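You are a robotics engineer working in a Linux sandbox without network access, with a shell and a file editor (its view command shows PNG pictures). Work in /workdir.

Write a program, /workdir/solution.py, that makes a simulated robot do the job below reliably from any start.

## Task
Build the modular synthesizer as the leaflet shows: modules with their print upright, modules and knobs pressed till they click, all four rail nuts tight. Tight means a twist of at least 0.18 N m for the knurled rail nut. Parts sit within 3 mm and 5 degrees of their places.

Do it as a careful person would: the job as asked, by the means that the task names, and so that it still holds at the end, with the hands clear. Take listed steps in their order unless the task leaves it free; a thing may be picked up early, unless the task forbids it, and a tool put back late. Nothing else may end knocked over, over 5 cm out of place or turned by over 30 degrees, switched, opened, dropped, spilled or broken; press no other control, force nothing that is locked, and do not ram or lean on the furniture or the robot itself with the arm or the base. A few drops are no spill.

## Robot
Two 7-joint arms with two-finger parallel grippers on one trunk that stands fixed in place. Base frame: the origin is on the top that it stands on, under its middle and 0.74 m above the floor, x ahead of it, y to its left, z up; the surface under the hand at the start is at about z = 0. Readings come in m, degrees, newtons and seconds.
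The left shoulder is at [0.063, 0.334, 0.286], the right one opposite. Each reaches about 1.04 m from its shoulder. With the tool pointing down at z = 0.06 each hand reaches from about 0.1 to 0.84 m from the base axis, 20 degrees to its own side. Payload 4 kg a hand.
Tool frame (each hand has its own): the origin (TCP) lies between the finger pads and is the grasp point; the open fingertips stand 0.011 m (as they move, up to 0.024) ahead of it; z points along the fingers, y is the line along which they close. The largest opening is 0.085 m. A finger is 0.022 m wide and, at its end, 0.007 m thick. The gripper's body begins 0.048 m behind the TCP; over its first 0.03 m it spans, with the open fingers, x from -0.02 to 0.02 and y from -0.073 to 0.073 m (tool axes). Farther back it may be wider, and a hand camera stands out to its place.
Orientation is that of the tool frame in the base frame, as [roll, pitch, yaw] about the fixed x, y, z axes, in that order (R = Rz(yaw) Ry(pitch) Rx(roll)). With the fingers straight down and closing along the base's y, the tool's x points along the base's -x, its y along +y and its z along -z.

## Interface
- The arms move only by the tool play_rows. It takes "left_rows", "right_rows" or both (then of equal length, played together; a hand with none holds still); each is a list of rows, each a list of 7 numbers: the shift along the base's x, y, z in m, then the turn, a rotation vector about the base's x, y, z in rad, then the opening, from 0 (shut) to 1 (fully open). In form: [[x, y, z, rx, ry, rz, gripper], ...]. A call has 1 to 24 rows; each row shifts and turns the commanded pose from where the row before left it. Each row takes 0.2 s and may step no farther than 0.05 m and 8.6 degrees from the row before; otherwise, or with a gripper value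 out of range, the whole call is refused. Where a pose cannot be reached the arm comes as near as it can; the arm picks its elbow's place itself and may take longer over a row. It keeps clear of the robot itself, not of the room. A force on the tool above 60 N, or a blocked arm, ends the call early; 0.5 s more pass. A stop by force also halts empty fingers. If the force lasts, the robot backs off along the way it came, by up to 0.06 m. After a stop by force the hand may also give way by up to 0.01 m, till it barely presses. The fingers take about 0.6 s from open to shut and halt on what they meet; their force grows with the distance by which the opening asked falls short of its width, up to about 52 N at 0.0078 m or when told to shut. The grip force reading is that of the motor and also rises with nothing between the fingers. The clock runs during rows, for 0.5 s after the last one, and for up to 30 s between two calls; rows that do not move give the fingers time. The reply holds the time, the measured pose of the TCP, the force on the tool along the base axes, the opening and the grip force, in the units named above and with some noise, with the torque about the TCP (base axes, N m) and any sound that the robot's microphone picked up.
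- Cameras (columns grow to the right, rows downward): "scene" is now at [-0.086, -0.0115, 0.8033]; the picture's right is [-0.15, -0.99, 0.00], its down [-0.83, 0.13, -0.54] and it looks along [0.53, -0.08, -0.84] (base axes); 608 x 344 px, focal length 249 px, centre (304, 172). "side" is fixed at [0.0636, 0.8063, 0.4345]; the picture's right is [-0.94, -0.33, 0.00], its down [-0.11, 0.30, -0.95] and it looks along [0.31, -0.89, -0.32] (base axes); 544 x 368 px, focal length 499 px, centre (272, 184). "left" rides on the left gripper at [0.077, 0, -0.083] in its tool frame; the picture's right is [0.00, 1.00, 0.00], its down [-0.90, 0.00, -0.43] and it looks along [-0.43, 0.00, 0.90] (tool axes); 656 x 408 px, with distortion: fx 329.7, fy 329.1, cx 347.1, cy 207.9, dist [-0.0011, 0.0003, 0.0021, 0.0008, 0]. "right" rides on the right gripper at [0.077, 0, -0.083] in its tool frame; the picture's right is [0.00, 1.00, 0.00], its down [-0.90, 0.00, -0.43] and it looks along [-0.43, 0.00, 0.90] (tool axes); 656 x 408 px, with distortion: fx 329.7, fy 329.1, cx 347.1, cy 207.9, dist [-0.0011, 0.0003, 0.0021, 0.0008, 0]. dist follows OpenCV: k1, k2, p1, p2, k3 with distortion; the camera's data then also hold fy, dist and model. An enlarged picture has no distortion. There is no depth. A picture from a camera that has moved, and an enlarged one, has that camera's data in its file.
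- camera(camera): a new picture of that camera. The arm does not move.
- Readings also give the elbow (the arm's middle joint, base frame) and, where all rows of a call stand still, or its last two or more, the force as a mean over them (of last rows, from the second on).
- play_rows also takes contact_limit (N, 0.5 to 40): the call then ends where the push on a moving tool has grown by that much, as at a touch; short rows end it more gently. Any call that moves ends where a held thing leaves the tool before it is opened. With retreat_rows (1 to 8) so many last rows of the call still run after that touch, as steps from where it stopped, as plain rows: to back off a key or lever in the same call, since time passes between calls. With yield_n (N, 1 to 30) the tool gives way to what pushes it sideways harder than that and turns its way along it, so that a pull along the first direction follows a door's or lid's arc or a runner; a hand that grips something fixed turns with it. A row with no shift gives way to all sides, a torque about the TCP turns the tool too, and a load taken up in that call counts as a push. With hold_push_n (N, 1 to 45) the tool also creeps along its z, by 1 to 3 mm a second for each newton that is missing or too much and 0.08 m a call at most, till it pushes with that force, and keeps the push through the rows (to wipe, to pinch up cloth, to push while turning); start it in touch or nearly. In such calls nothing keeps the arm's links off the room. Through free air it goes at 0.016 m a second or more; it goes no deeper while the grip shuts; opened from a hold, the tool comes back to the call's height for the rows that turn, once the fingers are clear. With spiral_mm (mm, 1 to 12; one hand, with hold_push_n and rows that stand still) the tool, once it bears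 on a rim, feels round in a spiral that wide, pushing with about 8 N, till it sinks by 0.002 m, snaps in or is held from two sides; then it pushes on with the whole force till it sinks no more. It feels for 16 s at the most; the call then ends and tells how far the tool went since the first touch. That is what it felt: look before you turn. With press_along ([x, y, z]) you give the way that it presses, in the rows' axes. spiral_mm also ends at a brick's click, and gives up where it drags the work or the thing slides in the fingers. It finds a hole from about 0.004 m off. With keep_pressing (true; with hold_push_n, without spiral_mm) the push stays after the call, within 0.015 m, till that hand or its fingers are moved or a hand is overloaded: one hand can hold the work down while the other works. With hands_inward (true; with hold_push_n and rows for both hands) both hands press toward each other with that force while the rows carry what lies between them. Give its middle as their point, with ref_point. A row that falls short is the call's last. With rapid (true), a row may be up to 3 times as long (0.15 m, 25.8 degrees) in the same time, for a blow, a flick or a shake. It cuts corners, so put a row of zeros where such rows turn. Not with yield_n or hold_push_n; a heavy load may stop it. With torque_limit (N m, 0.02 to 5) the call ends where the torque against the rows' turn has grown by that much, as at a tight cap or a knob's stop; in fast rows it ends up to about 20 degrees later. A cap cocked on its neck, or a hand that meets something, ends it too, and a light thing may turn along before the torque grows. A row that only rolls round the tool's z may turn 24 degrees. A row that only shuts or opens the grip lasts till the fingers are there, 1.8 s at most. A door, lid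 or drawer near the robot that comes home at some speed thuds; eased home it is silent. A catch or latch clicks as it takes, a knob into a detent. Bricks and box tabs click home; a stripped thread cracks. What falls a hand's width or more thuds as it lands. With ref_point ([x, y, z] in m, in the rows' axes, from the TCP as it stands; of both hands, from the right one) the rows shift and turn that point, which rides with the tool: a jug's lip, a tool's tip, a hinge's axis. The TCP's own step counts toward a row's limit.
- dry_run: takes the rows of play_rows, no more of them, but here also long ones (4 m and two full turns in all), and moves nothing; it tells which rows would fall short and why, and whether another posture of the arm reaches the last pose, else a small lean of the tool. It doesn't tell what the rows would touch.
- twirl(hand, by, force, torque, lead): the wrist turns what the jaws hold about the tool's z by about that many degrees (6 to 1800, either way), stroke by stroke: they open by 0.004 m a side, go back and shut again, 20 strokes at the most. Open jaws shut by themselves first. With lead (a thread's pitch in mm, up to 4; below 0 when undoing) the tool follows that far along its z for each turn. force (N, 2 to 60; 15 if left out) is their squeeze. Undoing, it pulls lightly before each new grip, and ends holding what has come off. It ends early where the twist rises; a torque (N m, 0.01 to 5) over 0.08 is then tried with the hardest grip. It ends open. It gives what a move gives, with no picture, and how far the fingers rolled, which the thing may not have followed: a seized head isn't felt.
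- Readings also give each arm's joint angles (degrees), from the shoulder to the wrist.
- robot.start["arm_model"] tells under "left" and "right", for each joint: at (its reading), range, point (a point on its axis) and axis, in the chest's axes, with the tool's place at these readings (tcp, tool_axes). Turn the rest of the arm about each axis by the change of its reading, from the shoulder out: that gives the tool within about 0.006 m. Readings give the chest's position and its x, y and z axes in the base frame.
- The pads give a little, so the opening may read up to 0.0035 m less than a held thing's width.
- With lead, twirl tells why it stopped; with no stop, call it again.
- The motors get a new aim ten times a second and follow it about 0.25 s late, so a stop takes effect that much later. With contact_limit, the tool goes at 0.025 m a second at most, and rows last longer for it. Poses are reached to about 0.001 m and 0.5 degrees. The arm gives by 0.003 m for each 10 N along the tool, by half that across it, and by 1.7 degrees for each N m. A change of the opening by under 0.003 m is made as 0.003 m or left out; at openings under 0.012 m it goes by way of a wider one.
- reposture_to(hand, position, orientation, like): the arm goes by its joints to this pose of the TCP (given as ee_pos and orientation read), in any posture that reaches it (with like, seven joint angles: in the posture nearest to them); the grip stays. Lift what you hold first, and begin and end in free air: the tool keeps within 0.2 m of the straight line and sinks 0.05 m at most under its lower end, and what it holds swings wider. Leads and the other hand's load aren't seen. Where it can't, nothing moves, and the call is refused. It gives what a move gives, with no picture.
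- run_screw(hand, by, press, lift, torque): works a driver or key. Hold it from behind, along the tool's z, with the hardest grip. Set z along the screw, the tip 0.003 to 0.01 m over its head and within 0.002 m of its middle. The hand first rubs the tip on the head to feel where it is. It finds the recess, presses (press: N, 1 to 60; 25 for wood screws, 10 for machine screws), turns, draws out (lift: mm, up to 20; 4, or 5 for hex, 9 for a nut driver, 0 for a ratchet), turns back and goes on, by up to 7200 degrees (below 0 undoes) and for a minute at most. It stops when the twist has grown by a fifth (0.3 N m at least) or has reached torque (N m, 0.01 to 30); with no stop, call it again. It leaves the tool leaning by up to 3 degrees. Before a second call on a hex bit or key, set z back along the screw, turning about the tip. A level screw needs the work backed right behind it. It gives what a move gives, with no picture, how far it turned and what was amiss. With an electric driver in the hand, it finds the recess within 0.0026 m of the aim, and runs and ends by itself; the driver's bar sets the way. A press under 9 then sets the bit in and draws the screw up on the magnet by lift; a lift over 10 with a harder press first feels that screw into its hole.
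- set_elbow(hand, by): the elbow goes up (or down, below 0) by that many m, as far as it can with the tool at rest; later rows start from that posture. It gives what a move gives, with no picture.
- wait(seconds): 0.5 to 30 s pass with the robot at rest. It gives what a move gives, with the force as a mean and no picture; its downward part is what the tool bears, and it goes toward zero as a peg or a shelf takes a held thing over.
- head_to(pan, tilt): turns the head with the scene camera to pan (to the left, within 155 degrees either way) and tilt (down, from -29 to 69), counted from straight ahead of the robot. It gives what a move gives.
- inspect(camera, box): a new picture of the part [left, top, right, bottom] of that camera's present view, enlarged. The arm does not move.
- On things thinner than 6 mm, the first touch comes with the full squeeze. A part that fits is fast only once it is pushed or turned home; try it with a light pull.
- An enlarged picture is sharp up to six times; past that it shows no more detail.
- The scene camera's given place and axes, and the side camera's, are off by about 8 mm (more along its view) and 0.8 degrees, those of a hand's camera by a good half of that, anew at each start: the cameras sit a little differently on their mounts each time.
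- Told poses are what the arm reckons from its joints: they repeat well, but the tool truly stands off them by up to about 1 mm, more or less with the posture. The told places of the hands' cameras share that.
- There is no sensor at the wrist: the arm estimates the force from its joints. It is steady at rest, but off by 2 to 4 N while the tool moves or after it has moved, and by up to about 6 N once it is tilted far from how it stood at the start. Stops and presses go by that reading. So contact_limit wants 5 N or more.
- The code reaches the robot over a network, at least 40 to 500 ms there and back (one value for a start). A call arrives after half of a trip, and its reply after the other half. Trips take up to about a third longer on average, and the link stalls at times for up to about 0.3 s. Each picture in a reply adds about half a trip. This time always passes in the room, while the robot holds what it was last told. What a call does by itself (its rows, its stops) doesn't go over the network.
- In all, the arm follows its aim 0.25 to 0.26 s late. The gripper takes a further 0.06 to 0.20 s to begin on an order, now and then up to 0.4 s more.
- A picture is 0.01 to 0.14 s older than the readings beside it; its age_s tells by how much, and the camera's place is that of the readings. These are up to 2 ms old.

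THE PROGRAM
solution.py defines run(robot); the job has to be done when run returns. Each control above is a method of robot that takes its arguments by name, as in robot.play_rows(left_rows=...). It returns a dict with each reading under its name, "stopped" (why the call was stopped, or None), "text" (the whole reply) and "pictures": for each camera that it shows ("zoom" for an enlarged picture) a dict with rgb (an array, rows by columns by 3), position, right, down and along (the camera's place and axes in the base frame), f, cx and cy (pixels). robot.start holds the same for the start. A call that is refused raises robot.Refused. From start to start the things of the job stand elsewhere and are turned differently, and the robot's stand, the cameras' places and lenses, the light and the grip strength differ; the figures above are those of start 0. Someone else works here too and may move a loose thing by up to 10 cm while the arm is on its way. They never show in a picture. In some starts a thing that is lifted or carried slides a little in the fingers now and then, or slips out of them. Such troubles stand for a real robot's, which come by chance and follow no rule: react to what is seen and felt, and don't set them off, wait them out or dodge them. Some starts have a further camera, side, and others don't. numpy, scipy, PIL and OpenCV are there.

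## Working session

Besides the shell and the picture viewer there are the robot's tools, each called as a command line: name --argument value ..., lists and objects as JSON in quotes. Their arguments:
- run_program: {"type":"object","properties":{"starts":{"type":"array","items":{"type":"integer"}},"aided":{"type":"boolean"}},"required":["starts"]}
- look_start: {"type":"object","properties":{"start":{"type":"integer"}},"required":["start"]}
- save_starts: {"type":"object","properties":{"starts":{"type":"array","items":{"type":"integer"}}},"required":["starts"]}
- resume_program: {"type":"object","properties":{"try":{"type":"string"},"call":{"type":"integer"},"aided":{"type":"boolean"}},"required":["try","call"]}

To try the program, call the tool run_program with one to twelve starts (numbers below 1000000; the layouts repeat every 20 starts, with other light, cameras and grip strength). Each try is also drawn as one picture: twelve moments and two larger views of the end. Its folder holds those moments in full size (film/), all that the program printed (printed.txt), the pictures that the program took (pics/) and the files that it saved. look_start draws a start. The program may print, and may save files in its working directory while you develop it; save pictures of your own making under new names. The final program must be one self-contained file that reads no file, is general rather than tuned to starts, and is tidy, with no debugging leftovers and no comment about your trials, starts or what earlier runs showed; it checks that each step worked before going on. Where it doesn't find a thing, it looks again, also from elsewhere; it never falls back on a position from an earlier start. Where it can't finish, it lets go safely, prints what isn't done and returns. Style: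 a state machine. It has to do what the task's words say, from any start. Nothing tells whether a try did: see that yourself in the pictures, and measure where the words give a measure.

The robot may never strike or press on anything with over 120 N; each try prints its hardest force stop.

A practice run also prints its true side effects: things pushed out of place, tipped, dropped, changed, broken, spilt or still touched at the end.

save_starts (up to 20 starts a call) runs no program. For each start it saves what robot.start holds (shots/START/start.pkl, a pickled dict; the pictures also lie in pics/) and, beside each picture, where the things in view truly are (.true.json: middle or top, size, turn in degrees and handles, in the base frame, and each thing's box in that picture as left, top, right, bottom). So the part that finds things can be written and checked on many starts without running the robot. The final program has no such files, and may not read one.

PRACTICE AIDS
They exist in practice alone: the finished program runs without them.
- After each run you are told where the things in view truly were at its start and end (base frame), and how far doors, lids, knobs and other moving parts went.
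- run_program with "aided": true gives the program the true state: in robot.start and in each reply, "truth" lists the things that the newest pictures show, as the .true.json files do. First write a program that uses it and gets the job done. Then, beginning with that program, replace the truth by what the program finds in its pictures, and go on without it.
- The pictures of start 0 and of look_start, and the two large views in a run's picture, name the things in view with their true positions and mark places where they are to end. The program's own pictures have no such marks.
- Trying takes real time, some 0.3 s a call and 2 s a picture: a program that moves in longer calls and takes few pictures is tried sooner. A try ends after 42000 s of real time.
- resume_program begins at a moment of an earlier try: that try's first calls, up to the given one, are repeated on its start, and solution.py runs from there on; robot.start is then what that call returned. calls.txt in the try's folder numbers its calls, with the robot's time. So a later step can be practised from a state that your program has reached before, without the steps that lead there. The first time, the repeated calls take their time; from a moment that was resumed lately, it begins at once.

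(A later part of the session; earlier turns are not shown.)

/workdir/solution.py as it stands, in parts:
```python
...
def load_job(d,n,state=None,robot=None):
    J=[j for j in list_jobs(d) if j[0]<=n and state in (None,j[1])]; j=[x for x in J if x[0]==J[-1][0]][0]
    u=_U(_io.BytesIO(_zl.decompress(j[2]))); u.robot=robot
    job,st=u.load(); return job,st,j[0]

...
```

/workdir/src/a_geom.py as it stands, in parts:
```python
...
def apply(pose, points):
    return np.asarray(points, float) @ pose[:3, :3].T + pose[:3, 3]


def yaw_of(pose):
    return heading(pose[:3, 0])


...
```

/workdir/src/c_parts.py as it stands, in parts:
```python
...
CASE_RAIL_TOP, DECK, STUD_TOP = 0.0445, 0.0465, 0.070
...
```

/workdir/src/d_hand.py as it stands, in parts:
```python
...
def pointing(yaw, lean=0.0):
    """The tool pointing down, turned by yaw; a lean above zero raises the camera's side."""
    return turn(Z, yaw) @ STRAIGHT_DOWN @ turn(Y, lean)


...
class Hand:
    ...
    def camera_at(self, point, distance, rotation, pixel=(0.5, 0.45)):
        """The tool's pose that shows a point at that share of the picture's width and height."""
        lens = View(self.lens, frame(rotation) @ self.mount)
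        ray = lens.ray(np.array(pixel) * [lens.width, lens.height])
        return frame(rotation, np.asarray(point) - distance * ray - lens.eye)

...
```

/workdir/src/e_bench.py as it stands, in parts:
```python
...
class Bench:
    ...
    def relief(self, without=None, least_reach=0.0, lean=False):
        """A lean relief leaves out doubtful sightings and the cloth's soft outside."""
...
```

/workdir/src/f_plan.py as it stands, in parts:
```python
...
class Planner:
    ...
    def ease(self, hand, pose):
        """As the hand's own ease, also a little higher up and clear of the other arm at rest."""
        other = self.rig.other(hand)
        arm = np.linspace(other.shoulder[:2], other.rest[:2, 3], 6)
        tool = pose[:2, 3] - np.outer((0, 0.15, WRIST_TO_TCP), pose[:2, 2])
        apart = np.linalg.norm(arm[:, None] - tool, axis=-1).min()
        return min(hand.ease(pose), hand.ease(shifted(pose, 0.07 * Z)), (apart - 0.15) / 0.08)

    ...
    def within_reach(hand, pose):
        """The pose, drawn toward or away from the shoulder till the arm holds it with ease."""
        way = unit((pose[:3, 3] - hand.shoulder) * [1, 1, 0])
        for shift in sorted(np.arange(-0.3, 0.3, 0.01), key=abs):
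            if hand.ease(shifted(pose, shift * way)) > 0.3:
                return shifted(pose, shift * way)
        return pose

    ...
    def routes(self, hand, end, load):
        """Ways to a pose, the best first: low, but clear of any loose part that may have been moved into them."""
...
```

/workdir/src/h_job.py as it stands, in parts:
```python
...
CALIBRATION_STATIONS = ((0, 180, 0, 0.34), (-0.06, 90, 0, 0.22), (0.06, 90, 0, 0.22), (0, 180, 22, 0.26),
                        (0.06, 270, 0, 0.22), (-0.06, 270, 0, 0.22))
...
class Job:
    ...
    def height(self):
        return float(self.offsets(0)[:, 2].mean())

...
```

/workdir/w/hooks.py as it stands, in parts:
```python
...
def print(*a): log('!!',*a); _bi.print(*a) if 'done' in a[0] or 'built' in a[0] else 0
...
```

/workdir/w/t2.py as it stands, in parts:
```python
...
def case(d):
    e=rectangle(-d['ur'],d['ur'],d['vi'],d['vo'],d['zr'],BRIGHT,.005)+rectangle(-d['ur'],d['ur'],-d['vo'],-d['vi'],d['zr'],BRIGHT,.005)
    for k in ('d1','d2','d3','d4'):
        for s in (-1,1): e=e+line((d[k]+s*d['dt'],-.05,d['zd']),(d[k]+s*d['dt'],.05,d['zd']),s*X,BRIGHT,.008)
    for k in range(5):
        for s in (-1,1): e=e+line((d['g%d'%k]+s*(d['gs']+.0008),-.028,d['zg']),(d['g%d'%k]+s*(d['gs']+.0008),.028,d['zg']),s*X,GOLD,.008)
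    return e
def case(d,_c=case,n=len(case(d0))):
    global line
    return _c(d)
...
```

run_program --starts '[40,41,42,43,44,45,46,47,48,49,50,51]'

```text
start 40: the program ran to its end; ended at 2065 s after 857 calls; force stops 0; side effects: none; picture: runs/017_start40/film.png
truly, at the start (base frame, m): module case middle [0.35, -0.15, 0.046], turned -90.0 degrees; clamp rail middle [0.475, -0.15, 0.017], turned -91.0 degrees; clamp rail middle [0.525, -0.15, 0.017], turned -89.0 degrees; oscillator module middle [0.507, 0.086, 0.035], turned -24.0 degrees; wobbler module middle [0.342, 0.27, 0.035], turned 24.0 degrees; filter module middle [0.482, 0.277, 0.035], turned -138.0 degrees; envelope module middle [0.485, -0.385, 0.035], turned -90.0 degrees; output module middle [0.32, 0.085, 0.035], turned -90.0 degrees; knurled rail nut middle [0.439, -0.452, 0.019], turned -172.0 degrees; knurled rail nut middle [0.457, -0.563, 0.019], turned -95.0 degrees; knurled rail nut middle [0.585, -0.505, 0.019], turned 157.0 degrees; knurled rail nut middle [0.552, -0.576, 0.019], turned 161.0 degrees; module knob middle [0.22, -0.375, 0.009], turned -24.0 degrees; module knob middle [0.332, -0.591, 0.02], turned -1.0 degrees; module knob middle [0.398, -0.458, 0.02], turned 122.0 degrees; module knob middle [0.22, -0.537, 0.009], turned -175.0 degrees
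truly, at the end (base frame, m): module case middle [0.35, -0.15, 0.046], turned -90.0 degrees; clamp rail middle [0.289, -0.15, 0.063], turned 90.0 degrees; clamp rail middle [0.411, -0.15, 0.063], turned -90.0 degrees; oscillator module middle [0.35, -0.054, 0.053], turned -90.0 degrees; wobbler module middle [0.35, -0.104, 0.053], turned -90.0 degrees; filter module middle [0.35, -0.153, 0.053], turned -90.0 degrees; envelope module middle [0.35, -0.206, 0.053], turned -90.0 degrees; output module middle [0.35, -0.254, 0.053], turned -90.0 degrees; knurled rail nut middle [0.29, -0.009, 0.076], turned 109.0 degrees; knurled rail nut middle [0.41, -0.291, 0.076], turned -120.0 degrees; knurled rail nut middle [0.411, -0.009, 0.076], turned 176.0 degrees; knurled rail nut middle [0.289, -0.291, 0.076], turned -97.0 degrees; module knob middle [0.386, -0.153, 0.068], turned -105.0 degrees; module knob middle [0.386, -0.206, 0.068], turned -88.0 degrees; module knob middle [0.314, -0.054, 0.068], turned -89.0 degrees; module knob middle [0.386, -0.254, 0.068], turned -90.0 degrees
The synthesizer is built.

start 41: the program ran to its end; ended at 2444 s after 1099 calls; force stops 0; side effects: none; picture: runs/017_start41/film.png
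truly, at the start (base frame, m): module case middle [0.35, -0.1, 0.046], turned -90.0 degrees; clamp rail middle [0.475, -0.1, 0.017], turned -91.0 degrees; clamp rail middle [0.519, -0.136, 0.017], turned 92.0 degrees; oscillator module middle [0.485, 0.145, 0.035], turned -90.0 degrees; wobbler module middle [0.27, 0.285, 0.035], turned -161.0 degrees; filter module middle [0.425, 0.339, 0.035], turned 83.0 degrees; envelope module middle [0.485, -0.335, 0.035], turned -90.0 degrees; output module middle [0.32, 0.135, 0.035], turned -90.0 degrees; knurled rail nut middle [0.462, -0.527, 0.019], turned -102.0 degrees; knurled rail nut middle [0.509, -0.565, 0.013], turned 4.0 degrees; knurled rail nut middle [0.568, -0.429, 0.019], turned -165.0 degrees; knurled rail nut middle [0.507, -0.448, 0.019], turned -153.0 degrees; module knob middle [0.394, -0.37, 0.02], turned -147.0 degrees; module knob middle [0.239, -0.347, 0.02], turned -113.0 degrees; module knob middle [0.19, -0.448, 0.009], turned -109.0 degrees; module knob middle [0.329, -0.323, 0.02], turned -115.0 degrees
truly, at the end (base frame, m): module case middle [0.351, -0.1, 0.046], turned -90.0 degrees; clamp rail middle [0.29, -0.1, 0.063], turned 90.0 degrees; clamp rail middle [0.411, -0.099, 0.063], turned 90.0 degrees; oscillator module middle [0.351, -0.003, 0.053], turned -90.0 degrees; wobbler module middle [0.351, -0.054, 0.053], turned -90.0 degrees; filter module middle [0.351, -0.102, 0.053], turned -90.0 degrees; envelope module middle [0.35, -0.155, 0.053], turned -90.0 degrees; output module middle [0.35, -0.204, 0.053], turned -90.0 degrees; knurled rail nut middle [0.411, -0.241, 0.076], turned -125.0 degrees; knurled rail nut middle [0.411, 0.041, 0.076], turned -18.0 degrees; knurled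 rail nut middle [0.29, -0.241, 0.076], turned -60.0 degrees; knurled rail nut middle [0.29, 0.041, 0.076], turned 91.0 degrees; module knob middle [0.387, -0.054, 0.068], turned -91.0 degrees; module knob middle [0.387, -0.102, 0.068], turned -90.0 degrees; module knob middle [0.386, -0.156, 0.068], turned -91.0 degrees; module knob middle [0.387, -0.003, 0.068], turned -109.0 degrees
The synthesizer is built.

start 42: the program ran to its end; ended at 2127 s after 944 calls; force stops 0; side effects: none; picture: runs/017_start42/film.png
truly, at the start (base frame, m): module case middle [0.35, -0.15, 0.046], turned -90.0 degrees; clamp rail middle [0.475, -0.15, 0.017], turned -91.0 degrees; clamp rail middle [0.525, -0.15, 0.017], turned -89.0 degrees; oscillator module middle [0.485, 0.095, 0.035], turned -90.0 degrees; wobbler module middle [0.352, 0.221, 0.035], turned 148.0 degrees; filter module middle [0.517, 0.285, 0.035], turned 62.0 degrees; envelope module middle [0.485, -0.385, 0.035], turned -90.0 degrees; output module middle [0.32, 0.085, 0.035], turned -90.0 degrees; knurled rail nut middle [0.599, -0.542, 0.009], turned 69.0 degrees; knurled rail nut middle [0.51, -0.567, 0.019], turned -33.0 degrees; knurled rail nut middle [0.475, -0.468, 0.019], turned 80.0 degrees; knurled rail nut middle [0.549, -0.455, 0.019], turned 84.0 degrees; module knob middle [0.245, -0.479, 0.02], turned -128.0 degrees; module knob middle [0.202, -0.563, 0.009], turned 87.0 degrees; module knob middle [0.216, -0.418, 0.009], turned -155.0 degrees; module knob middle [0.335, -0.43, 0.02], turned -99.0 degrees
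truly, at the end (base frame, m): module case middle [0.35, -0.15, 0.046], turned -90.0 degrees; clamp rail middle [0.289, -0.15, 0.063], turned 90.0 degrees; clamp rail middle [0.411, -0.15, 0.063], turned -90.0 degrees; oscillator module middle [0.35, -0.053, 0.053], turned -90.0 degrees; wobbler module middle [0.35, -0.104, 0.053], turned -90.0 degrees; filter module middle [0.35, -0.152, 0.053], turned -90.0 degrees; envelope module middle [0.35, -0.206, 0.053], turned -90.0 degrees; output module middle [0.35, -0.254, 0.053], turned -90.0 degrees; knurled rail nut middle [0.41, -0.291, 0.076], turned 44.0 degrees; knurled rail nut middle [0.289, -0.291, 0.076], turned 90.0 degrees; knurled rail nut middle [0.411, -0.009, 0.076], turned 49.0 degrees; knurled rail nut middle [0.29, -0.009, 0.076], turned -33.0 degrees; module knob middle [0.386, -0.152, 0.068], turned -89.0 degrees; module knob middle [0.386, -0.254, 0.068], turned -91.0 degrees; module knob middle [0.386, -0.206, 0.068], turned -89.0 degrees; module knob middle [0.314, -0.053, 0.068], turned -91.0 degrees
The synthesizer is built.

start 43: the program ran to its end; ended at 78 s after 46 calls; force stops 0; side effects: none; picture: runs/017_start43/film.png
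truly, at the start (base frame, m): module case middle [0.35, 0.15, 0.046], turned -90.0 degrees; clamp rail middle [0.475, 0.15, 0.017], turned -91.0 degrees; clamp rail middle [0.525, 0.15, 0.017], turned -89.0 degrees; oscillator module middle [0.515, 0.411, 0.035], turned -95.0 degrees; wobbler module middle [0.234, 0.49, 0.035], turned -55.0 degrees; filter module middle [0.428, 0.593, 0.035], turned 104.0 degrees; envelope module middle [0.485, -0.085, 0.035], turned -90.0 degrees; output module middle [0.32, 0.385, 0.035], turned -90.0 degrees; knurled rail nut middle [0.501, -0.309, 0.01], turned 115.0 degrees; knurled rail nut middle [0.557, -0.277, 0.019], turned -44.0 degrees; knurled rail nut middle [0.582, -0.128, 0.019], turned 142.0 degrees; knurled rail nut middle [0.525, -0.15, 0.019], turned -109.0 degrees; module knob middle [0.245, -0.162, 0.02], turned -7.0 degrees; module knob middle [0.2, -0.157, 0.009], turned -76.0 degrees; module knob middle [0.366, -0.102, 0.02], turned -122.0 degrees; module knob middle [0.208, -0.097, 0.009], turned 134.0 degrees
truly, at the end (base frame, m): module case middle [0.35, 0.15, 0.046], turned -90.0 degrees; clamp rail middle [0.475, 0.15, 0.017], turned -91.0 degrees; clamp rail middle [0.525, 0.15, 0.017], turned -89.0 degrees; oscillator module middle [0.515, 0.411, 0.035], turned -95.0 degrees; wobbler module middle [0.234, 0.49, 0.035], turned -55.0 degrees; filter module middle [0.428, 0.593, 0.035], turned 104.0 degrees; envelope module middle [0.485, -0.085, 0.035], turned -90.0 degrees; output module middle [0.32, 0.385, 0.035], turned -90.0 degrees; knurled rail nut middle [0.501, -0.309, 0.01], turned 115.0 degrees; knurled rail nut middle [0.557, -0.277, 0.019], turned -44.0 degrees; knurled rail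 nut middle [0.582, -0.128, 0.019], turned 142.0 degrees; knurled rail nut middle [0.525, -0.15, 0.019], turned -109.0 degrees; module knob middle [0.245, -0.162, 0.02], turned -7.0 degrees; module knob middle [0.2, -0.157, 0.009], turned -76.0 degrees; module knob middle [0.366, -0.102, 0.02], turned -122.0 degrees; module knob middle [0.208, -0.097, 0.009], turned 134.0 degrees
Not done: oscillator module, wobbler module, filter module, envelope module, output module, lower rail, upper rail, lower left rail nut, lower right rail nut, upper left rail nut, upper right rail nut, upper knob of the oscillator module, lower knob of the oscillator module, upper knob of the wobbler module, upper knob of the filter module, lower knob of the filter module, upper knob of the envelope module, lower knob of the envelope module, upper knob of the output module

start 44: the program ran to its end; ended at 2217 s after 974 calls; force stops 0; side effects: none; picture: runs/017_start44/film.png
truly, at the start (base frame, m): module case middle [0.35, -0.05, 0.046], turned -90.0 degrees; clamp rail middle [0.475, -0.05, 0.017], turned -91.0 degrees; clamp rail middle [0.525, -0.05, 0.017], turned -89.0 degrees; oscillator module middle [0.493, 0.241, 0.035], turned 74.0 degrees; wobbler module middle [0.219, 0.282, 0.033], turned 104.0 degrees; filter module middle [0.443, 0.374, 0.035], turned 64.0 degrees; envelope module middle [0.485, -0.285, 0.035], turned -90.0 degrees; output module middle [0.32, 0.185, 0.035], turned -90.0 degrees; knurled rail nut middle [0.459, -0.478, 0.019], turned -12.0 degrees; knurled rail nut middle [0.495, -0.36, 0.019], turned 94.0 degrees; knurled rail nut middle [0.569, -0.351, 0.019], turned -94.0 degrees; knurled rail nut middle [0.58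, -0.461, 0.019], turned -174.0 degrees; module knob middle [0.195, -0.368, 0.009], turned 12.0 degrees; module knob middle [0.363, -0.511, 0.009], turned -26.0 degrees; module knob middle [0.25, -0.485, 0.02], turned 67.0 degrees; module knob middle [0.389, -0.328, 0.02], turned -29.0 degrees
truly, at the end (base frame, m): module case middle [0.351, -0.051, 0.046], turned -90.0 degrees; clamp rail middle [0.411, -0.05, 0.063], turned -90.0 degrees; clamp rail middle [0.29, -0.051, 0.063], turned -90.0 degrees; oscillator module middle [0.35, 0.046, 0.053], turned -90.0 degrees; wobbler module middle [0.351, -0.005, 0.053], turned -90.0 degrees; filter module middle [0.351, -0.053, 0.053], turned -90.0 degrees; envelope module middle [0.351, -0.106, 0.053], turned -90.0 degrees; output module middle [0.351, -0.155, 0.053], turned -90.0 degrees; knurled rail nut middle [0.411, 0.09, 0.076], turned 75.0 degrees; knurled rail nut middle [0.29, 0.09, 0.076], turned -16.0 degrees; knurled rail nut middle [0.29, -0.192, 0.076], turned -118.0 degrees; knurled rail nut middle [0.411, -0.192, 0.076], turned 127.0 degrees; module knob middle [0.315, -0.106, 0.068], turned -91.0 degrees; module knob middle [0.387, -0.155, 0.068], turned -89.0 degrees; module knob middle [0.387, -0.106, 0.068], turned -90.0 degrees; module knob middle [0.387, -0.005, 0.068], turned -90.0 degrees
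The synthesizer is built.

start 45: the program ran to its end; ended at 2528 s after 1132 calls; force stops 0; side effects: none; picture: runs/017_start45/film.png
truly, at the start (base frame, m): module case middle [0.35, -0.15, 0.046], turned -90.0 degrees; clamp rail middle [0.475, -0.15, 0.017], turned -91.0 degrees; clamp rail middle [0.525, -0.15, 0.017], turned -89.0 degrees; oscillator module middle [0.485, 0.095, 0.035], turned -90.0 degrees; wobbler module middle [0.32, 0.255, 0.035], turned -44.0 degrees; filter module middle [0.502, 0.253, 0.035], turned -12.0 degrees; envelope module middle [0.43, -0.557, 0.035], turned -11.0 degrees; output module middle [0.32, 0.085, 0.035], turned -90.0 degrees; knurled rail nut middle [0.571, -0.5, 0.019], turned -78.0 degrees; knurled rail nut middle [0.512, -0.61, 0.011], turned 180.0 degrees; knurled rail nut middle [0.521, -0.499, 0.019], turned 100.0 degrees; knurled rail nut middle [0.58, -0.557, 0.019], turned 12.0 degrees; module knob middle [0.212, -0.589, 0.009], turned 69.0 degrees; module knob middle [0.322, -0.614, 0.009], turned 180.0 degrees; module knob middle [0.197, -0.539, 0.009], turned -57.0 degrees; module knob middle [0.306, -0.362, 0.02], turned -85.0 degrees
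truly, at the end (base frame, m): module case middle [0.35, -0.15, 0.046], turned -90.0 degrees; clamp rail middle [0.412, -0.15, 0.063], turned -90.0 degrees; clamp rail middle [0.29, -0.15, 0.063], turned 90.0 degrees; oscillator module middle [0.351, -0.054, 0.053], turned -90.0 degrees; wobbler module middle [0.351, -0.104, 0.053], turned -90.0 degrees; filter module middle [0.35, -0.153, 0.053], turned -90.0 degrees; envelope module middle [0.35, -0.206, 0.053], turned -90.0 degrees; output module middle [0.35, -0.254, 0.053], turned -90.0 degrees; knurled rail nut middle [0.41, -0.291, 0.076], turned -101.0 degrees; knurled rail nut middle [0.411, -0.009, 0.076], turned 65.0 degrees; knurled rail nut middle [0.29, -0.009, 0.076], turned 47.0 degrees; knurled rail nut middle [0.289, -0.291, 0.076], turned 139.0 degrees; module knob middle [0.386, -0.153, 0.068], turned -89.0 degrees; module knob middle [0.314, -0.206, 0.068], turned -90.0 degrees; module knob middle [0.386, -0.206, 0.068], turned -89.0 degrees; module knob middle [0.387, -0.105, 0.068], turned -88.0 degrees
The synthesizer is built.

start 46: the program ran to its end; ended at 2172 s after 966 calls; force stops 0; side effects: none; picture: runs/017_start46/film.png
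truly, at the start (base frame, m): module case middle [0.35, -0.25, 0.046], turned -90.0 degrees; clamp rail middle [0.475, -0.25, 0.017], turned -91.0 degrees; clamp rail middle [0.525, -0.25, 0.017], turned -89.0 degrees; oscillator module middle [0.485, -0.005, 0.035], turned -90.0 degrees; wobbler module middle [0.332, 0.105, 0.035], turned 147.0 degrees; filter module middle [0.49, 0.134, 0.035], turned 3.0 degrees; envelope module middle [0.485, -0.485, 0.035], turned -90.0 degrees; output module middle [0.32, -0.015, 0.035], turned -90.0 degrees; knurled rail nut middle [0.487, -0.612, 0.019], turned -87.0 degrees; knurled rail nut middle [0.436, -0.65, 0.019], turned 102.0 degrees; knurled rail nut middle [0.58, -0.58, 0.019], turned -134.0 degrees; knurled rail nut middle [0.528, -0.66, 0.019], turned -26.0 degrees; module knob middle [0.266, -0.721, 0.009], turned 12.0 degrees; module knob middle [0.342, -0.606, 0.02], turned -55.0 degrees; module knob middle [0.236, -0.593, 0.02], turned -14.0 degrees; module knob middle [0.384, -0.567, 0.02], turned 74.0 degrees
truly, at the end (base frame, m): module case middle [0.35, -0.25, 0.046], turned -90.0 degrees; clamp rail middle [0.289, -0.249, 0.063], turned 90.0 degrees; clamp rail middle [0.411, -0.25, 0.063], turned -90.0 degrees; oscillator module middle [0.35, -0.153, 0.053], turned -90.0 degrees; wobbler module middle [0.35, -0.204, 0.053], turned -90.0 degrees; filter module middle [0.35, -0.252, 0.053], turned -90.0 degrees; envelope module middle [0.35, -0.305, 0.053], turned -90.0 degrees; output module middle [0.35, -0.354, 0.053], turned -90.0 degrees; knurled rail nut middle [0.411, -0.109, 0.076], turned -88.0 degrees; knurled rail nut middle [0.29, -0.391, 0.076], turned -130.0 degrees; knurled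 rail nut middle [0.29, -0.109, 0.076], turned 95.0 degrees; knurled rail nut middle [0.411, -0.391, 0.076], turned -48.0 degrees; module knob middle [0.314, -0.305, 0.068], turned -67.0 degrees; module knob middle [0.314, -0.252, 0.068], turned -111.0 degrees; module knob middle [0.386, -0.306, 0.068], turned -90.0 degrees; module knob middle [0.386, -0.204, 0.068], turned -90.0 degrees
The synthesizer is built.

start 47: the program ran to its end; ended at 69 s after 46 calls; force stops 0; side effects: none; picture: runs/017_start47/film.png
truly, at the start (base frame, m): module case middle [0.35, 0.15, 0.046], turned -90.0 degrees; clamp rail middle [0.475, 0.15, 0.017], turned -91.0 degrees; clamp rail middle [0.525, 0.15, 0.017], turned -89.0 degrees; oscillator module middle [0.485, 0.395, 0.035], turned -90.0 degrees; wobbler module middle [0.312, 0.544, 0.035], turned -106.0 degrees; filter module middle [0.52, 0.546, 0.035], turned 60.0 degrees; envelope module middle [0.542, -0.124, 0.035], turned -105.0 degrees; output module middle [0.32, 0.385, 0.035], turned -90.0 degrees; knurled rail nut middle [0.501, -0.222, 0.019], turned -31.0 degrees; knurled rail nut middle [0.49, -0.288, 0.019], turned 58.0 degrees; knurled rail nut middle [0.612, -0.21, 0.013], turned 83.0 degrees; knurled rail nut middle [0.554, -0.198, 0.019], turned -72.0 degrees; module knob middle [0.269, -0.292, 0.02], turned 138.0 degrees; module knob middle [0.209, -0.052, 0.009], turned 128.0 degrees; module knob middle [0.376, -0.272, 0.02], turned 162.0 degrees; module knob middle [0.241, -0.197, 0.02], turned 10.0 degrees
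truly, at the end (base frame, m): module case middle [0.35, 0.15, 0.046], turned -90.0 degrees; clamp rail middle [0.475, 0.15, 0.017], turned -91.0 degrees; clamp rail middle [0.525, 0.15, 0.017], turned -89.0 degrees; oscillator module middle [0.485, 0.395, 0.035], turned -90.0 degrees; wobbler module middle [0.312, 0.544, 0.035], turned -106.0 degrees; filter module middle [0.52, 0.546, 0.035], turned 60.0 degrees; envelope module middle [0.542, -0.124, 0.035], turned -105.0 degrees; output module middle [0.32, 0.385, 0.035], turned -90.0 degrees; knurled rail nut middle [0.501, -0.222, 0.019], turned -31.0 degrees; knurled rail nut middle [0.49, -0.288, 0.019], turned 58.0 degrees; knurled rail nut middle [0.612, -0.21, 0.013], turned 83.0 degrees; knurled rail nut middle [0.554, -0.198, 0.019], turned -72.0 degrees; module knob middle [0.269, -0.292, 0.02], turned 138.0 degrees; module knob middle [0.209, -0.052, 0.009], turned 128.0 degrees; module knob middle [0.376, -0.272, 0.02], turned 162.0 degrees; module knob middle [0.241, -0.197, 0.02], turned 10.0 degrees
Not done: oscillator module, wobbler module, filter module, envelope module, output module, lower rail, upper rail, lower left rail nut, lower right rail nut, upper left rail nut, upper right rail nut, upper knob of the oscillator module, lower knob of the oscillator module, upper knob of the wobbler module, upper knob of the filter module, lower knob of the filter module, upper knob of the envelope module, lower knob of the envelope module, upper knob of the output module

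start 48: the program ran to its end; ended at 193 s after 117 calls; force stops 0; side effects: none; picture: runs/017_start48/film.png
truly, at the start (base frame, m): module case middle [0.3, 0.0, 0.046], turned -90.0 degrees; clamp rail middle [0.425, 0.0, 0.017], turned -91.0 degrees; clamp rail middle [0.475, 0.0, 0.017], turned -89.0 degrees; oscillator module middle [0.455, 0.234, 0.035], turned -41.0 degrees; wobbler module middle [0.231, 0.325, 0.035], turned 64.0 degrees; filter module middle [0.437, 0.421, 0.035], turned 58.0 degrees; envelope module middle [0.51, -0.256, 0.035], turned -173.0 degrees; output module middle [0.27, 0.235, 0.035], turned -90.0 degrees; knurled rail nut middle [0.391, -0.37, 0.019], turned 90.0 degrees; knurled rail nut middle [0.464, -0.424, 0.019], turned -162.0 degrees; knurled rail nut middle [0.438, -0.245, 0.019], turned -25.0 degrees; knurled rail nut middle [0.429, -0.313, 0.019], turned -148.0 degrees; module knob middle [0.271, -0.261, 0.02], turned -32.0 degrees; module knob middle [0.366, -0.48, 0.009], turned -8.0 degrees; module knob middle [0.364, -0.42, 0.02], turned 99.0 degrees; module knob middle [0.186, -0.423, 0.02], turned 131.0 degrees
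truly, at the end (base frame, m): module case middle [0.3, 0.0, 0.046], turned -90.0 degrees; clamp rail middle [0.425, 0.0, 0.017], turned -91.0 degrees; clamp rail middle [0.475, 0.0, 0.017], turned -89.0 degrees; oscillator module middle [0.455, 0.234, 0.035], turned -41.0 degrees; wobbler module middle [0.231, 0.325, 0.035], turned 64.0 degrees; filter module middle [0.437, 0.421, 0.035], turned 58.0 degrees; envelope module middle [0.51, -0.256, 0.035], turned -173.0 degrees; output module middle [0.27, 0.235, 0.035], turned -90.0 degrees; knurled rail nut middle [0.391, -0.37, 0.019], turned 90.0 degrees; knurled rail nut middle [0.464, -0.424, 0.019], turned -162.0 degrees; knurled rail nut middle [0.438, -0.245, 0.019], turned -25.0 degrees; knurled rail nut middle [0.429, -0.313, 0.019], turned -148.0 degrees; module knob middle [0.271, -0.261, 0.02], turned -32.0 degrees; module knob middle [0.366, -0.48, 0.009], turned -8.0 degrees; module knob middle [0.364, -0.42, 0.02], turned 99.0 degrees; module knob middle [0.186, -0.423, 0.02], turned 131.0 degrees
Not done: oscillator module, wobbler module, filter module, envelope module, output module, lower rail, upper rail, lower left rail nut, lower right rail nut, upper left rail nut, upper right rail nut, upper knob of the oscillator module, lower knob of the oscillator module, upper knob of the wobbler module, upper knob of the filter module, lower knob of the filter module, upper knob of the envelope module, lower knob of the envelope module, upper knob of the output module

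start 49: the program ran to its end; ended at 2663 s after 1166 calls; force stops 1, the hardest at 76 N; side effects: none; picture: runs/017_start49/film.png
truly, at the start (base frame, m): module case middle [0.36, -0.225, 0.046], turned -89.0 degrees; clamp rail middle [0.475, -0.25, 0.017], turned -91.0 degrees; clamp rail middle [0.525, -0.25, 0.017], turned -89.0 degrees; oscillator module middle [0.485, -0.005, 0.035], turned -90.0 degrees; wobbler module middle [0.288, 0.084, 0.035], turned 46.0 degrees; filter module middle [0.457, 0.161, 0.035], turned -63.0 degrees; envelope module middle [0.519, -0.581, 0.035], turned 174.0 degrees; output module middle [0.32, -0.015, 0.035], turned -90.0 degrees; knurled rail nut middle [0.605, -0.612, 0.013], turned 89.0 degrees; knurled rail nut middle [0.501, -0.691, 0.019], turned -179.0 degrees; knurled rail nut middle [0.551, -0.713, 0.013], turned -177.0 degrees; knurled rail nut middle [0.45, -0.685, 0.019], turned -128.0 degrees; module knob middle [0.329, -0.506, 0.02], turned -93.0 degrees; module knob middle [0.281, -0.62, 0.02], turned -33.0 degrees; module knob middle [0.395, -0.643, 0.02], turned 171.0 degrees; module knob middle [0.211, -0.441, 0.009], turned 20.0 degrees
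truly, at the end (base frame, m): module case middle [0.36, -0.225, 0.046], turned -89.0 degrees; clamp rail middle [0.299, -0.226, 0.063], turned -89.0 degrees; clamp rail middle [0.421, -0.224, 0.063], turned -89.0 degrees; oscillator module middle [0.359, -0.128, 0.053], turned -90.0 degrees; wobbler module middle [0.359, -0.179, 0.053], turned -89.0 degrees; filter module middle [0.36, -0.227, 0.053], turned -89.0 degrees; envelope module middle [0.361, -0.281, 0.053], turned -89.0 degrees; output module middle [0.361, -0.329, 0.053], turned -89.0 degrees; knurled rail nut middle [0.298, -0.085, 0.076], turned 76.0 degrees; knurled rail nut middle [0.422, -0.365, 0.076], turned -178.0 degrees; knurled rail nut middle [0.419, -0.083, 0.076], turned -151.0 degrees; knurled rail nut middle [0.301, -0.367, 0.076], turned 160.0 degrees; module knob middle [0.395, -0.128, 0.068], turned -90.0 degrees; module knob middle [0.324, -0.228, 0.068], turned -89.0 degrees; module knob middle [0.395, -0.179, 0.068], turned -89.0 degrees; module knob middle [0.397, -0.28, 0.068], turned -88.0 degrees
The synthesizer is built.

start 50: the program ran to its end; ended at 2926 s after 1306 calls; force stops 0; side effects: none; picture: runs/017_start50/film.png
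truly, at the start (base frame, m): module case middle [0.304, 0.113, 0.046], turned 86.0 degrees; clamp rail middle [0.425, 0.1, 0.017], turned -91.0 degrees; clamp rail middle [0.475, 0.1, 0.017], turned -89.0 degrees; oscillator module middle [0.419, 0.381, 0.035], turned -157.0 degrees; wobbler module middle [0.196, 0.437, 0.035], turned -41.0 degrees; filter module middle [0.451, 0.499, 0.035], turned -88.0 degrees; envelope module middle [0.435, -0.135, 0.035], turned -90.0 degrees; output module middle [0.27, 0.335, 0.035], turned -90.0 degrees; knurled rail nut middle [0.484, -0.216, 0.019], turned -60.0 degrees; knurled rail nut middle [0.426, -0.243, 0.019], turned -20.0 degrees; knurled rail nut middle [0.552, -0.264, 0.013], turned -90.0 degrees; knurled rail nut middle [0.535, -0.185, 0.019], turned 64.0 degrees; module knob middle [0.295, -0.183, 0.02], turned -157.0 degrees; module knob middle [0.156, -0.16, 0.009], turned -117.0 degrees; module knob middle [0.315, -0.241, 0.02], turned 86.0 degrees; module knob middle [0.28, -0.292, 0.02], turned 152.0 degrees
truly, at the end (base frame, m): module case middle [0.304, 0.112, 0.046], turned 86.0 degrees; clamp rail middle [0.244, 0.117, 0.063], turned -94.0 degrees; clamp rail middle [0.364, 0.109, 0.063], turned -94.0 degrees; oscillator module middle [0.298, 0.016, 0.053], turned 86.0 degrees; wobbler module middle [0.302, 0.067, 0.053], turned 86.0 degrees; filter module middle [0.305, 0.115, 0.053], turned 86.0 degrees; envelope module middle [0.308, 0.168, 0.053], turned 86.0 degrees; output module middle [0.311, 0.216, 0.053], turned 86.0 degrees; knurled rail nut middle [0.374, 0.249, 0.076], turned -58.0 degrees; knurled rail nut middle [0.235, -0.024, 0.076], turned -104.0 degrees; knurled rail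 nut middle [0.356, -0.032, 0.076], turned -100.0 degrees; knurled rail nut middle [0.253, 0.257, 0.076], turned 36.0 degrees; module knob middle [0.334, 0.014, 0.068], turned 85.0 degrees; module knob middle [0.272, 0.17, 0.068], turned 86.0 degrees; module knob middle [0.341, 0.113, 0.068], turned 87.0 degrees; module knob middle [0.266, 0.069, 0.068], turned 87.0 degrees
Not done: upper knob of the output module

start 51: the program ran to its end; ended at 2390 s after 1033 calls; force stops 0; side effects: none; picture: runs/017_start51/film.png
truly, at the start (base frame, m): module case middle [0.35, -0.15, 0.046], turned -90.0 degrees; clamp rail middle [0.475, -0.15, 0.017], turned -91.0 degrees; clamp rail middle [0.525, -0.15, 0.017], turned -89.0 degrees; oscillator module middle [0.52, 0.087, 0.035], turned -97.0 degrees; wobbler module middle [0.316, 0.191, 0.035], turned 83.0 degrees; filter module middle [0.517, 0.193, 0.035], turned -116.0 degrees; envelope module middle [0.519, -0.408, 0.035], turned 0.0 degrees; output module middle [0.32, 0.085, 0.035], turned -90.0 degrees; knurled rail nut middle [0.431, -0.377, 0.019], turned 24.0 degrees; knurled rail nut middle [0.548, -0.622, 0.013], turned 178.0 degrees; knurled rail nut middle [0.461, -0.585, 0.019], turned 45.0 degrees; knurled rail nut middle [0.577, -0.551, 0.019], turned -76.0 degrees; module knob middle [0.267, -0.468, 0.02], turned -35.0 degrees; module knob middle [0.387, -0.436, 0.02], turned 78.0 degrees; module knob middle [0.316, -0.592, 0.02], turned -54.0 degrees; module knob middle [0.369, -0.479, 0.02], turned 84.0 degrees
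truly, at the end (base frame, m): module case middle [0.35, -0.15, 0.046], turned -90.0 degrees; clamp rail middle [0.289, -0.149, 0.063], turned 90.0 degrees; clamp rail middle [0.41, -0.15, 0.063], turned -90.0 degrees; oscillator module middle [0.35, -0.053, 0.053], turned -90.0 degrees; wobbler module middle [0.35, -0.104, 0.053], turned -90.0 degrees; filter module middle [0.35, -0.152, 0.053], turned -90.0 degrees; envelope module middle [0.35, -0.206, 0.053], turned -90.0 degrees; output module middle [0.35, -0.254, 0.053], turned -90.0 degrees; knurled rail nut middle [0.29, -0.009, 0.076], turned -87.0 degrees; knurled rail nut middle [0.289, -0.291, 0.076], turned -42.0 degrees; knurled rail nut middle [0.41, -0.291, 0.076], turned 18.0 degrees; knurled rail nut middle [0.411, -0.009, 0.076], turned -7.0 degrees; module knob middle [0.386, -0.104, 0.068], turned -88.0 degrees; module knob middle [0.314, -0.053, 0.068], turned -91.0 degrees; module knob middle [0.386, -0.254, 0.068], turned -90.0 degrees; module knob middle [0.314, -0.152, 0.068], turned -91.0 degrees
The synthesizer is built.
```

```bash
cd /workdir; for s in 40 41 42 43 44 45 46 47 48 49 50 51; do echo "== $s $(grep -o 'real [0-9]*' runs/017_start$s/log.txt | tail -1)"; grep '!!' runs/017_start$s/log.txt | cut -c1-130 | sort | uniq -c; done
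```

```text
== 40 real 5329
      1 !! The synthesizer is built.
== 41 real 6126
      1 !! The synthesizer is built.
      1 !! align: the left hand was stopped: stopped in row 8 (left hand): the held thing left the tool; the commanded pose is now the mea
      5 !! stage: there is no room to set the clamp rail down
== 42 real 5034
      1 !! The synthesizer is built.
== 43 real 115
      1 !! Not done: oscillator module, wobbler module, filter module, envelope module, output module, lower rail, upper rail, lower left 
      6 !! calibrate: the right camera did not see the case well
== 44 real 5477
      1 !! The synthesizer is built.
      1 !! approach: the oscillator module is not where it was
== 45 real 6429
      1 !! The synthesizer is built.
      1 !! approach: the knob is not where it was
      1 !! approach: the rail nut is not where it was
      1 !! seat: the knob did not go into its place
      5 !! stage: the right hand has no way there
== 46 real 5882
      1 !! The synthesizer is built.
      3 !! press: the knob did not click
== 47 real 101
      1 !! Not done: oscillator module, wobbler module, filter module, envelope module, output module, lower rail, upper rail, lower left 
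      6 !! calibrate: the right camera did not see the case well
== 48 real 311
      1 !! Not done: oscillator module, wobbler module, filter module, envelope module, output module, lower rail, upper rail, lower left 
      1 !! approach: reposture_to was refused: it found no way there; nothing moved
      7 !! find: reposture_to was refused: it found no way there; nothing moved
      1 !! leave: reposture_to was refused: it found no way there; nothing moved
      5 !! search: reposture_to was refused: it found no way there; nothing moved
== 49 real 6809
      1 !! The synthesizer is built.
      2 !! approach: the right hand has no way there
      1 !! find: reposture_to was refused: it found no way there; nothing moved
      1 !! find: the left hand was stopped: stopped in row 20 (left hand): the force on the tool passed its limit at 76 N (the readings ar
      5 !! stage: the right hand has no way there
== 50 real 6357
      1 !! Not done: upper knob of the output module
      1 !! approach: the oscillator module is not where it was
     14 !! approach: the right hand has no way there
      2 !! plan: there is no room to take the knob
      1 !! tighten: the right hand fell short
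== 51 real 5687
      1 !! The synthesizer is built.
      1 !! align: the right hand was stopped: stopped in row 6 (right hand): the held thing left the tool; the commanded pose is now the m
      1 !! seat: the oscillator module did not go into its place
      1 !! stage: the right hand was stopped: stopped in row 15 (right hand): the held thing left the tool; the commanded pose is now the 
      1 !! stage: the right hand was stopped: stopped in row 6 (right hand): the held thing left the tool; the commanded pose is now the m
```

```bash
cd /workdir; cut -c1-200 runs/017_start43/log.txt | head -50; echo; cut -c1-200 runs/017_start48/log.txt | head -50
```

```text
LOCATE [0 t0 real 0] 
   [1 t1.9] l set_e0 {} p[446.8 308.9 347.6] o[-180.0, 0.0, 180.0] F[0.3, -2.2, -0.9] w0.0853  [array([-35,  16, -51,  86,  13,  83, 163], dtype=int32)]
   [3 t6.6] l repos0 {} p[446.6 309.1 347.6] o[-179.8, -0.2, 179.9] F[0.8, -0.8, -0.3] w0.0853  [array([ -5,  10,  -9,  87,   1,  82, 175], dtype=int32)]
   [7 t16.9] r set_e0 {} p[431.3 -159.8 365.0] o[-180.0, 0.0, 180.0] F[0.2, 0.9, 0.5] w0.0853  [array([ 16,  13, -11,  80,   2,  86, 153], dtype=int32)]
CALIBRATE [12 t27 real 37] 
!! calibrate: the right camera did not see the case well
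RECOVER [12 t27 real 37] 
LOCATE [12 t27 real 37] 
   [16 t34.6] r repos0 {} p[299.7 -520.1 280.0] o[-180.0, 0.0, -40.0] F[-0.5, 0.8, -0.7] w0.0853  [array([-35,   1,   3, 110,   0,  68,  -1], dtype=int32)]
CALIBRATE [18 t36 real 52] 
!! calibrate: the right camera did not see the case well
RECOVER [18 t36 real 52] 
LOCATE [18 t36 real 52] 
   [22 t43.0] r repos0 {} p[299.7 -520.0 280.0] o[-180.0, 0.0, -40.0] F[-0.5, 0.8, -0.6] w0.0853  [array([-35,   1,   3, 110,   0,  68,  -1], dtype=int32)]
CALIBRATE [24 t45 real 66] 
!! calibrate: the right camera did not see the case well
RECOVER [24 t45 real 66] 
LOCATE [24 t45 real 66] 
   [28 t51.6] r repos0 {} p[299.7 -520.0 280.0] o[-180.0, 0.0, -40.0] F[-0.5, 0.8, -0.8] w0.0853  [array([-35,   1,   3, 110,   0,  68,  -1], dtype=int32)]
CALIBRATE [30 t53 real 79] 
!! calibrate: the right camera did not see the case well
RECOVER [30 t53 real 79] 
LOCATE [30 t53 real 79] 
   [34 t60.0] r repos0 {} p[299.7 -520.0 280.0] o[-180.0, 0.0, -40.0] F[-0.4, 0.8, -0.9] w0.0853  [array([-35,   1,   3, 110,   0,  68,  -1], dtype=int32)]
CALIBRATE [36 t62 real 92] 
!! calibrate: the right camera did not see the case well
RECOVER [36 t62 real 92] 
LOCATE [36 t62 real 92] 
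   [40 t68.7] r repos0 {} p[299.7 -520.0 280.0] o[-180.0, 0.0, -40.0] F[-0.5, 0.9, -0.8] w0.0853  [array([-35,   1,   3, 110,   0,  68,  -1], dtype=int32)]
CALIBRATE [42 t71 real 105] 
!! calibrate: the right camera did not see the case well
RECOVER [42 t71 real 106] 
LOCATE [42 t71 real 106] 
   [46 t77.9] r repos0 {} p[299.7 -520.0 280.0] o[-180.0, 0.0, -40.0] F[-0.4, 0.9, -0.9] w0.0853  [array([-35,   1,   3, 110,   0,  68,  -1], dtype=int32)]
LEAVE [46 t78 real 115] 
!! Not done: oscillator module, wobbler module, filter module, envelope module, output module, lower rail, upper rail, lower left rail nut, lower right rail nut, upper left rail nut, upper right rail 

LOCATE [0 t0 real 0] 
   [5 t13.9] r repos0 {} p[340.9 -309.1 363.0] o[179.9, 0.2, -179.9] F[-0.5, -0.5, 1.1] w0.0851  [array([ 10,  -4,   5, 100,   0,  83, 175], dtype=int32)]
CALIBRATE [10 t23 real 33] 
   [25 t48.7] r set_e0 {} p[298.9 -64.7 180.9] o[-179.9, -0.1, 89.8] F[0.1, -0.6, 0.4] w0.0851  [array([ 22,  19, -32, 112,  12,  51,  28], dtype=int32)]
   [27 t51.2] r set_e0 {} p[298.8 -64.5 180.8] o[-179.9, -0.1, 89.9] F[-0.5, -1.3, 0.3] w0.0851  [array([ 38,  16, -12, 113,   4,  50,  37], dtype=int32)]
    case [300.4 -0.7 11.0] yaw -90.16 tilt 0.00 ['[0.0 0.0 0.0][0. 0. 0.]', '[0.4 0.7 1.4][0.17 0.1  0.5 ]']
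CALIBRATE [30 t54 real 83] 
   [47 t84.5] l set_e0 {} p[305.5 -61.6 180.4] o[179.8, 0.2, 90.1] F[-1.2, -0.1, 0.1] w0.0851  [array([  67,   27,   13,   95,   -7,   57, -141], dtype=int32)]
    case [300.1 0.0 11.0] yaw -90.04 tilt 0.00 ['[-4.7 3.1 1.2][ 0.21 -0.25  0.52]', '[0.4 0.7 1.4][0.17 0.1  0.5 ]']
SURVEY [51 t88 real 136] 
   [57 t97.7] l set_e0 {} p[396.6 325.3 264.2] o[179.8, -22.2, 0.0] F[-0.4, -1.6, -0.6] w0.0851  [array([ 36, -10,  30, 127,  10,  39, -12], dtype=int32)]
   [59 t99.1] l set_e0 {} p[396.6 325.3 264.2] o[179.8, -22.2, 0.0] F[-0.5, -1.6, -0.6] w0.0851  [array([ 36, -10,  30, 127,  10,  39, -12], dtype=int32)]
   [66 t109.9] l repos0 {} p[300.5 520.5 280.0] o[-179.9, -0.1, 39.9] F[0.5, 0.0, 0.1] w0.0851  [array([-37,   1,   1, 109,   0,  68,  -1], dtype=int32)]
   [77 t125.2] r repos0 {} p[344.7 -556.7 265.6] o[179.7, -22.1, 0.1] F[-1.2, -0.8, -1.8] w0.0851  [array([ 18,  -1,  72, 120, -21,  48,  66], dtype=int32)]
   [80 t130.1] r set_e0 {} p[144.8 -557.3 264.4] o[-179.9, -22.0, -0.1] F[-0.4, -1.1, -1.7] w0.0851  [array([-41, -11,  47, 126, -15,  62,  96], dtype=int32)]
    take_in v54 os0.9(454,236) en0.8(507,-254) cl0.9(473,0) cl0.8(425,2) ra0.9(436,-242) kn0.6(453,179) kn0.5(280,290) kn0.4(321,220) 
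    take_in v58 os0.9(453,235) en0.8(507,-254) cl0.9(473,0) cl0.8(425,2) ra0.9(436,-242) kn0.6(453,179) kn0.5(280,290) kn0.4(321,220) wo0.7(230,322) fi0.9(439,419) ou0.8(271,236) ou0.7(596,452) 
    take_in v62 os0.9(453,233) en0.8(507,-254) cl0.9(473,0) cl0.8(425,2) ra0.9(436,-242) kn0.6(453,179) kn0.5(280,290) kn0.4(321,220) wo0.8(229,323) fi0.9(438,418) ou0.9(269,233) ou0.7(596,452) kn0.5(
    take_in v69 os0.9(453,233) en0.8(507,-254) cl0.9(473,1) cl0.9(425,1) ra1.0(438,-250) kn0.6(453,179) wo0.8(229,323) fi0.9(438,418) ou0.9(269,233) ou0.7(596,452) ra1.0(430,-314) ra1.0(391,-371) ra1.
    take_in v72 os0.9(453,233) en0.9(510,-256) cl0.9(475,-2) cl0.9(423,-2) ra1.0(438,-245) kn0.6(453,179) wo0.8(229,323) fi0.9(438,418) ou0.9(269,233) ou0.7(596,452) ra1.0(429,-314) ra1.0(390,-372) ra
    take_in v75 os0.9(453,233) en0.9(510,-256) cl0.9(475,-2) cl0.9(423,-2) ra1.0(434,-248) kn0.6(453,179) wo0.8(229,323) fi0.9(438,418) ou0.9(269,233) ou0.7(596,452) ra1.0(425,-317) ra1.0(392,-374) ra
    take_in v81 os0.9(453,233) en0.9(510,-256) cl0.9(475,-2) cl0.9(423,-2) ra1.0(434,-248) kn0.6(453,179) wo0.8(229,323) fi0.9(438,418) ou0.9(269,233) ou0.7(596,452) ra1.0(425,-317) ra1.0(392,-374) ra
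CHOOSE [81 t130 real 224] r elbow 0.70 j[-41 -11  47 126 -15  62  96]
FIND [81 t130 real 224] oscillator module [453.9 233.7 39.0]
   [82 t152.1] r set_e0 {} p[144.8 -557.3 264.4] o[-179.9, -22.0, -0.1] F[-0.6, -1.1, -1.7] w0.0851  [array([-41, -11,  47, 126, -15,  62,  96], dtype=int32)]
   [84 t156.2] r repos0 {} p[144.9 -557.1 264.8] o[-179.7, -22.0, -0.2] F[-1.6, -1.4, -2.2] w0.0851  [array([-79,  -6,  16, 125, -22,  65, 105], dtype=int32)]
    take_in v88 os0.9(457,232) en0.9(510,-256) cl0.9(475,-2) cl0.9(425,3) ra1.0(434,-248) kn0.6(453,179) wo0.8(229,323) fi0.9(438,418) ou0.9(271,230) ou0.7(596,452) ra1.0(425,-317) ra1.0(392,-374) ra1
    measure v[89] oscillator module [456.0 232.7 11.0] yaw -41.20 tilt 0.00 share 1.00 
PLAN [89 t163 real 272] 
    grasp left cost 0.8 direct True lean -0 yaw 139 
APPROACH [89 t163 real 272] 
   REFUSED reposture_to was refused: it found no way there; nothing moved
!! approach: reposture_to was refused: it found no way there; nothing moved
RECOVER [91 t168 real 276] 
CHOOSE [91 t168 real 276] r elbow 0.41 j[-91 -72 -74  65 -82  96  10]
FIND [91 t168 real 276] oscillator module [456.0 232.7 39.0]
   REFUSED reposture_to was refused: it found no way there; nothing moved
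!! find: reposture_to was refused: it found no way there; nothing moved
RECOVER [93 t170 real 279] 
CHOOSE [93 t170 real 279] r elbow 0.41 j[-91 -72 -74  65 -82  96  10]
FIND [93 t170 real 279] oscillator module [456.0 232.7 39.0]
   REFUSED reposture_to was refused: it found no way there; nothing moved
!! find: reposture_to was refused: it found no way there; nothing moved
RECOVER [95 t172 real 283] 
CHOOSE [95 t172 real 283] r elbow 0.41 j[-91 -72 -74  65 -82  96  10]
FIND [95 t172 real 283] oscillator module [456.0 232.7 39.0]
   REFUSED reposture_to was refused: it found no way there; nothing moved
!! find: reposture_to was refused: it found no way there; nothing moved
RECOVER [97 t174 real 286] 
CHOOSE [97 t174 real 286] r elbow 0.41 j[-91 -72 -74  65 -82  96  10]
```

```bash
cd /workdir; cat > w/t.py <<'E'
exec(open('w/util.py').read())
for s in (43,47):
  for n in (12,18,24):
    job,st,n=load_job('runs/017_start%d'%s,n,'CALIBRATE'); print(s,n,job.case.pose[:3,3],yaw_of(job.case.pose))
  hand=job.rig.right
  for along, yaw, lean, distance in CALIBRATION_STATIONS:
    target = apply(job.case.pose, (0, 0, CASE_RAIL_TOP)) - along * Y
    pose = job.planner.within_reach(hand, hand.camera_at(target, distance, pointing(yaw, lean), (0.53, 0.42)))
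    print(pose[:3,3],hand.ease(pose),len(job.planner.routes(hand,pose,np.zeros((0,3)))), job.bench.relief().height(pose[:3,3],5))
E
python w/t.py
```

```text
43 12 [0.3333 0.1524 0.011 ] -91.99999999999999
43 18 [0.3397 0.1642 0.011 ] -91.99999999999999
43 24 [0.3331 0.1464 0.011 ] -91.99999999999999
[0.3681 0.1475 0.2936] 1.0 0 0.0534
[0.3338 0.2109 0.1802] 0.7419040136564391 0 0.0534
[0.3338 0.0909 0.1802] 1.0 0 0.0534
[0.2802 0.1473 0.2094] 1.0 0 0.0555
[0.3324 0.0819 0.1802] 1.0 0 0.0534
[0.3324 0.2019 0.1802] 1.0 0 0.0534
47 12 [0.3508 0.1398 0.011 ] -91.99999999999999
47 18 [0.3511 0.1458 0.011 ] -91.99999999999999
47 24 [0.3506 0.1338 0.011 ] -91.99999999999999
[0.3857 0.1349 0.2936] 1.0 0 0.0534
[0.3514 0.1983 0.1802] 0.8445794107221047 0 0.0534
[0.3514 0.0783 0.1802] 1.0 0 0.0534
[0.2978 0.1347 0.2094] 1.0 0 0.0555
[0.3499 0.0693 0.1802] 1.0 0 0.0534
[0.3499 0.1893 0.1802] 1.0 0 0.0534
```

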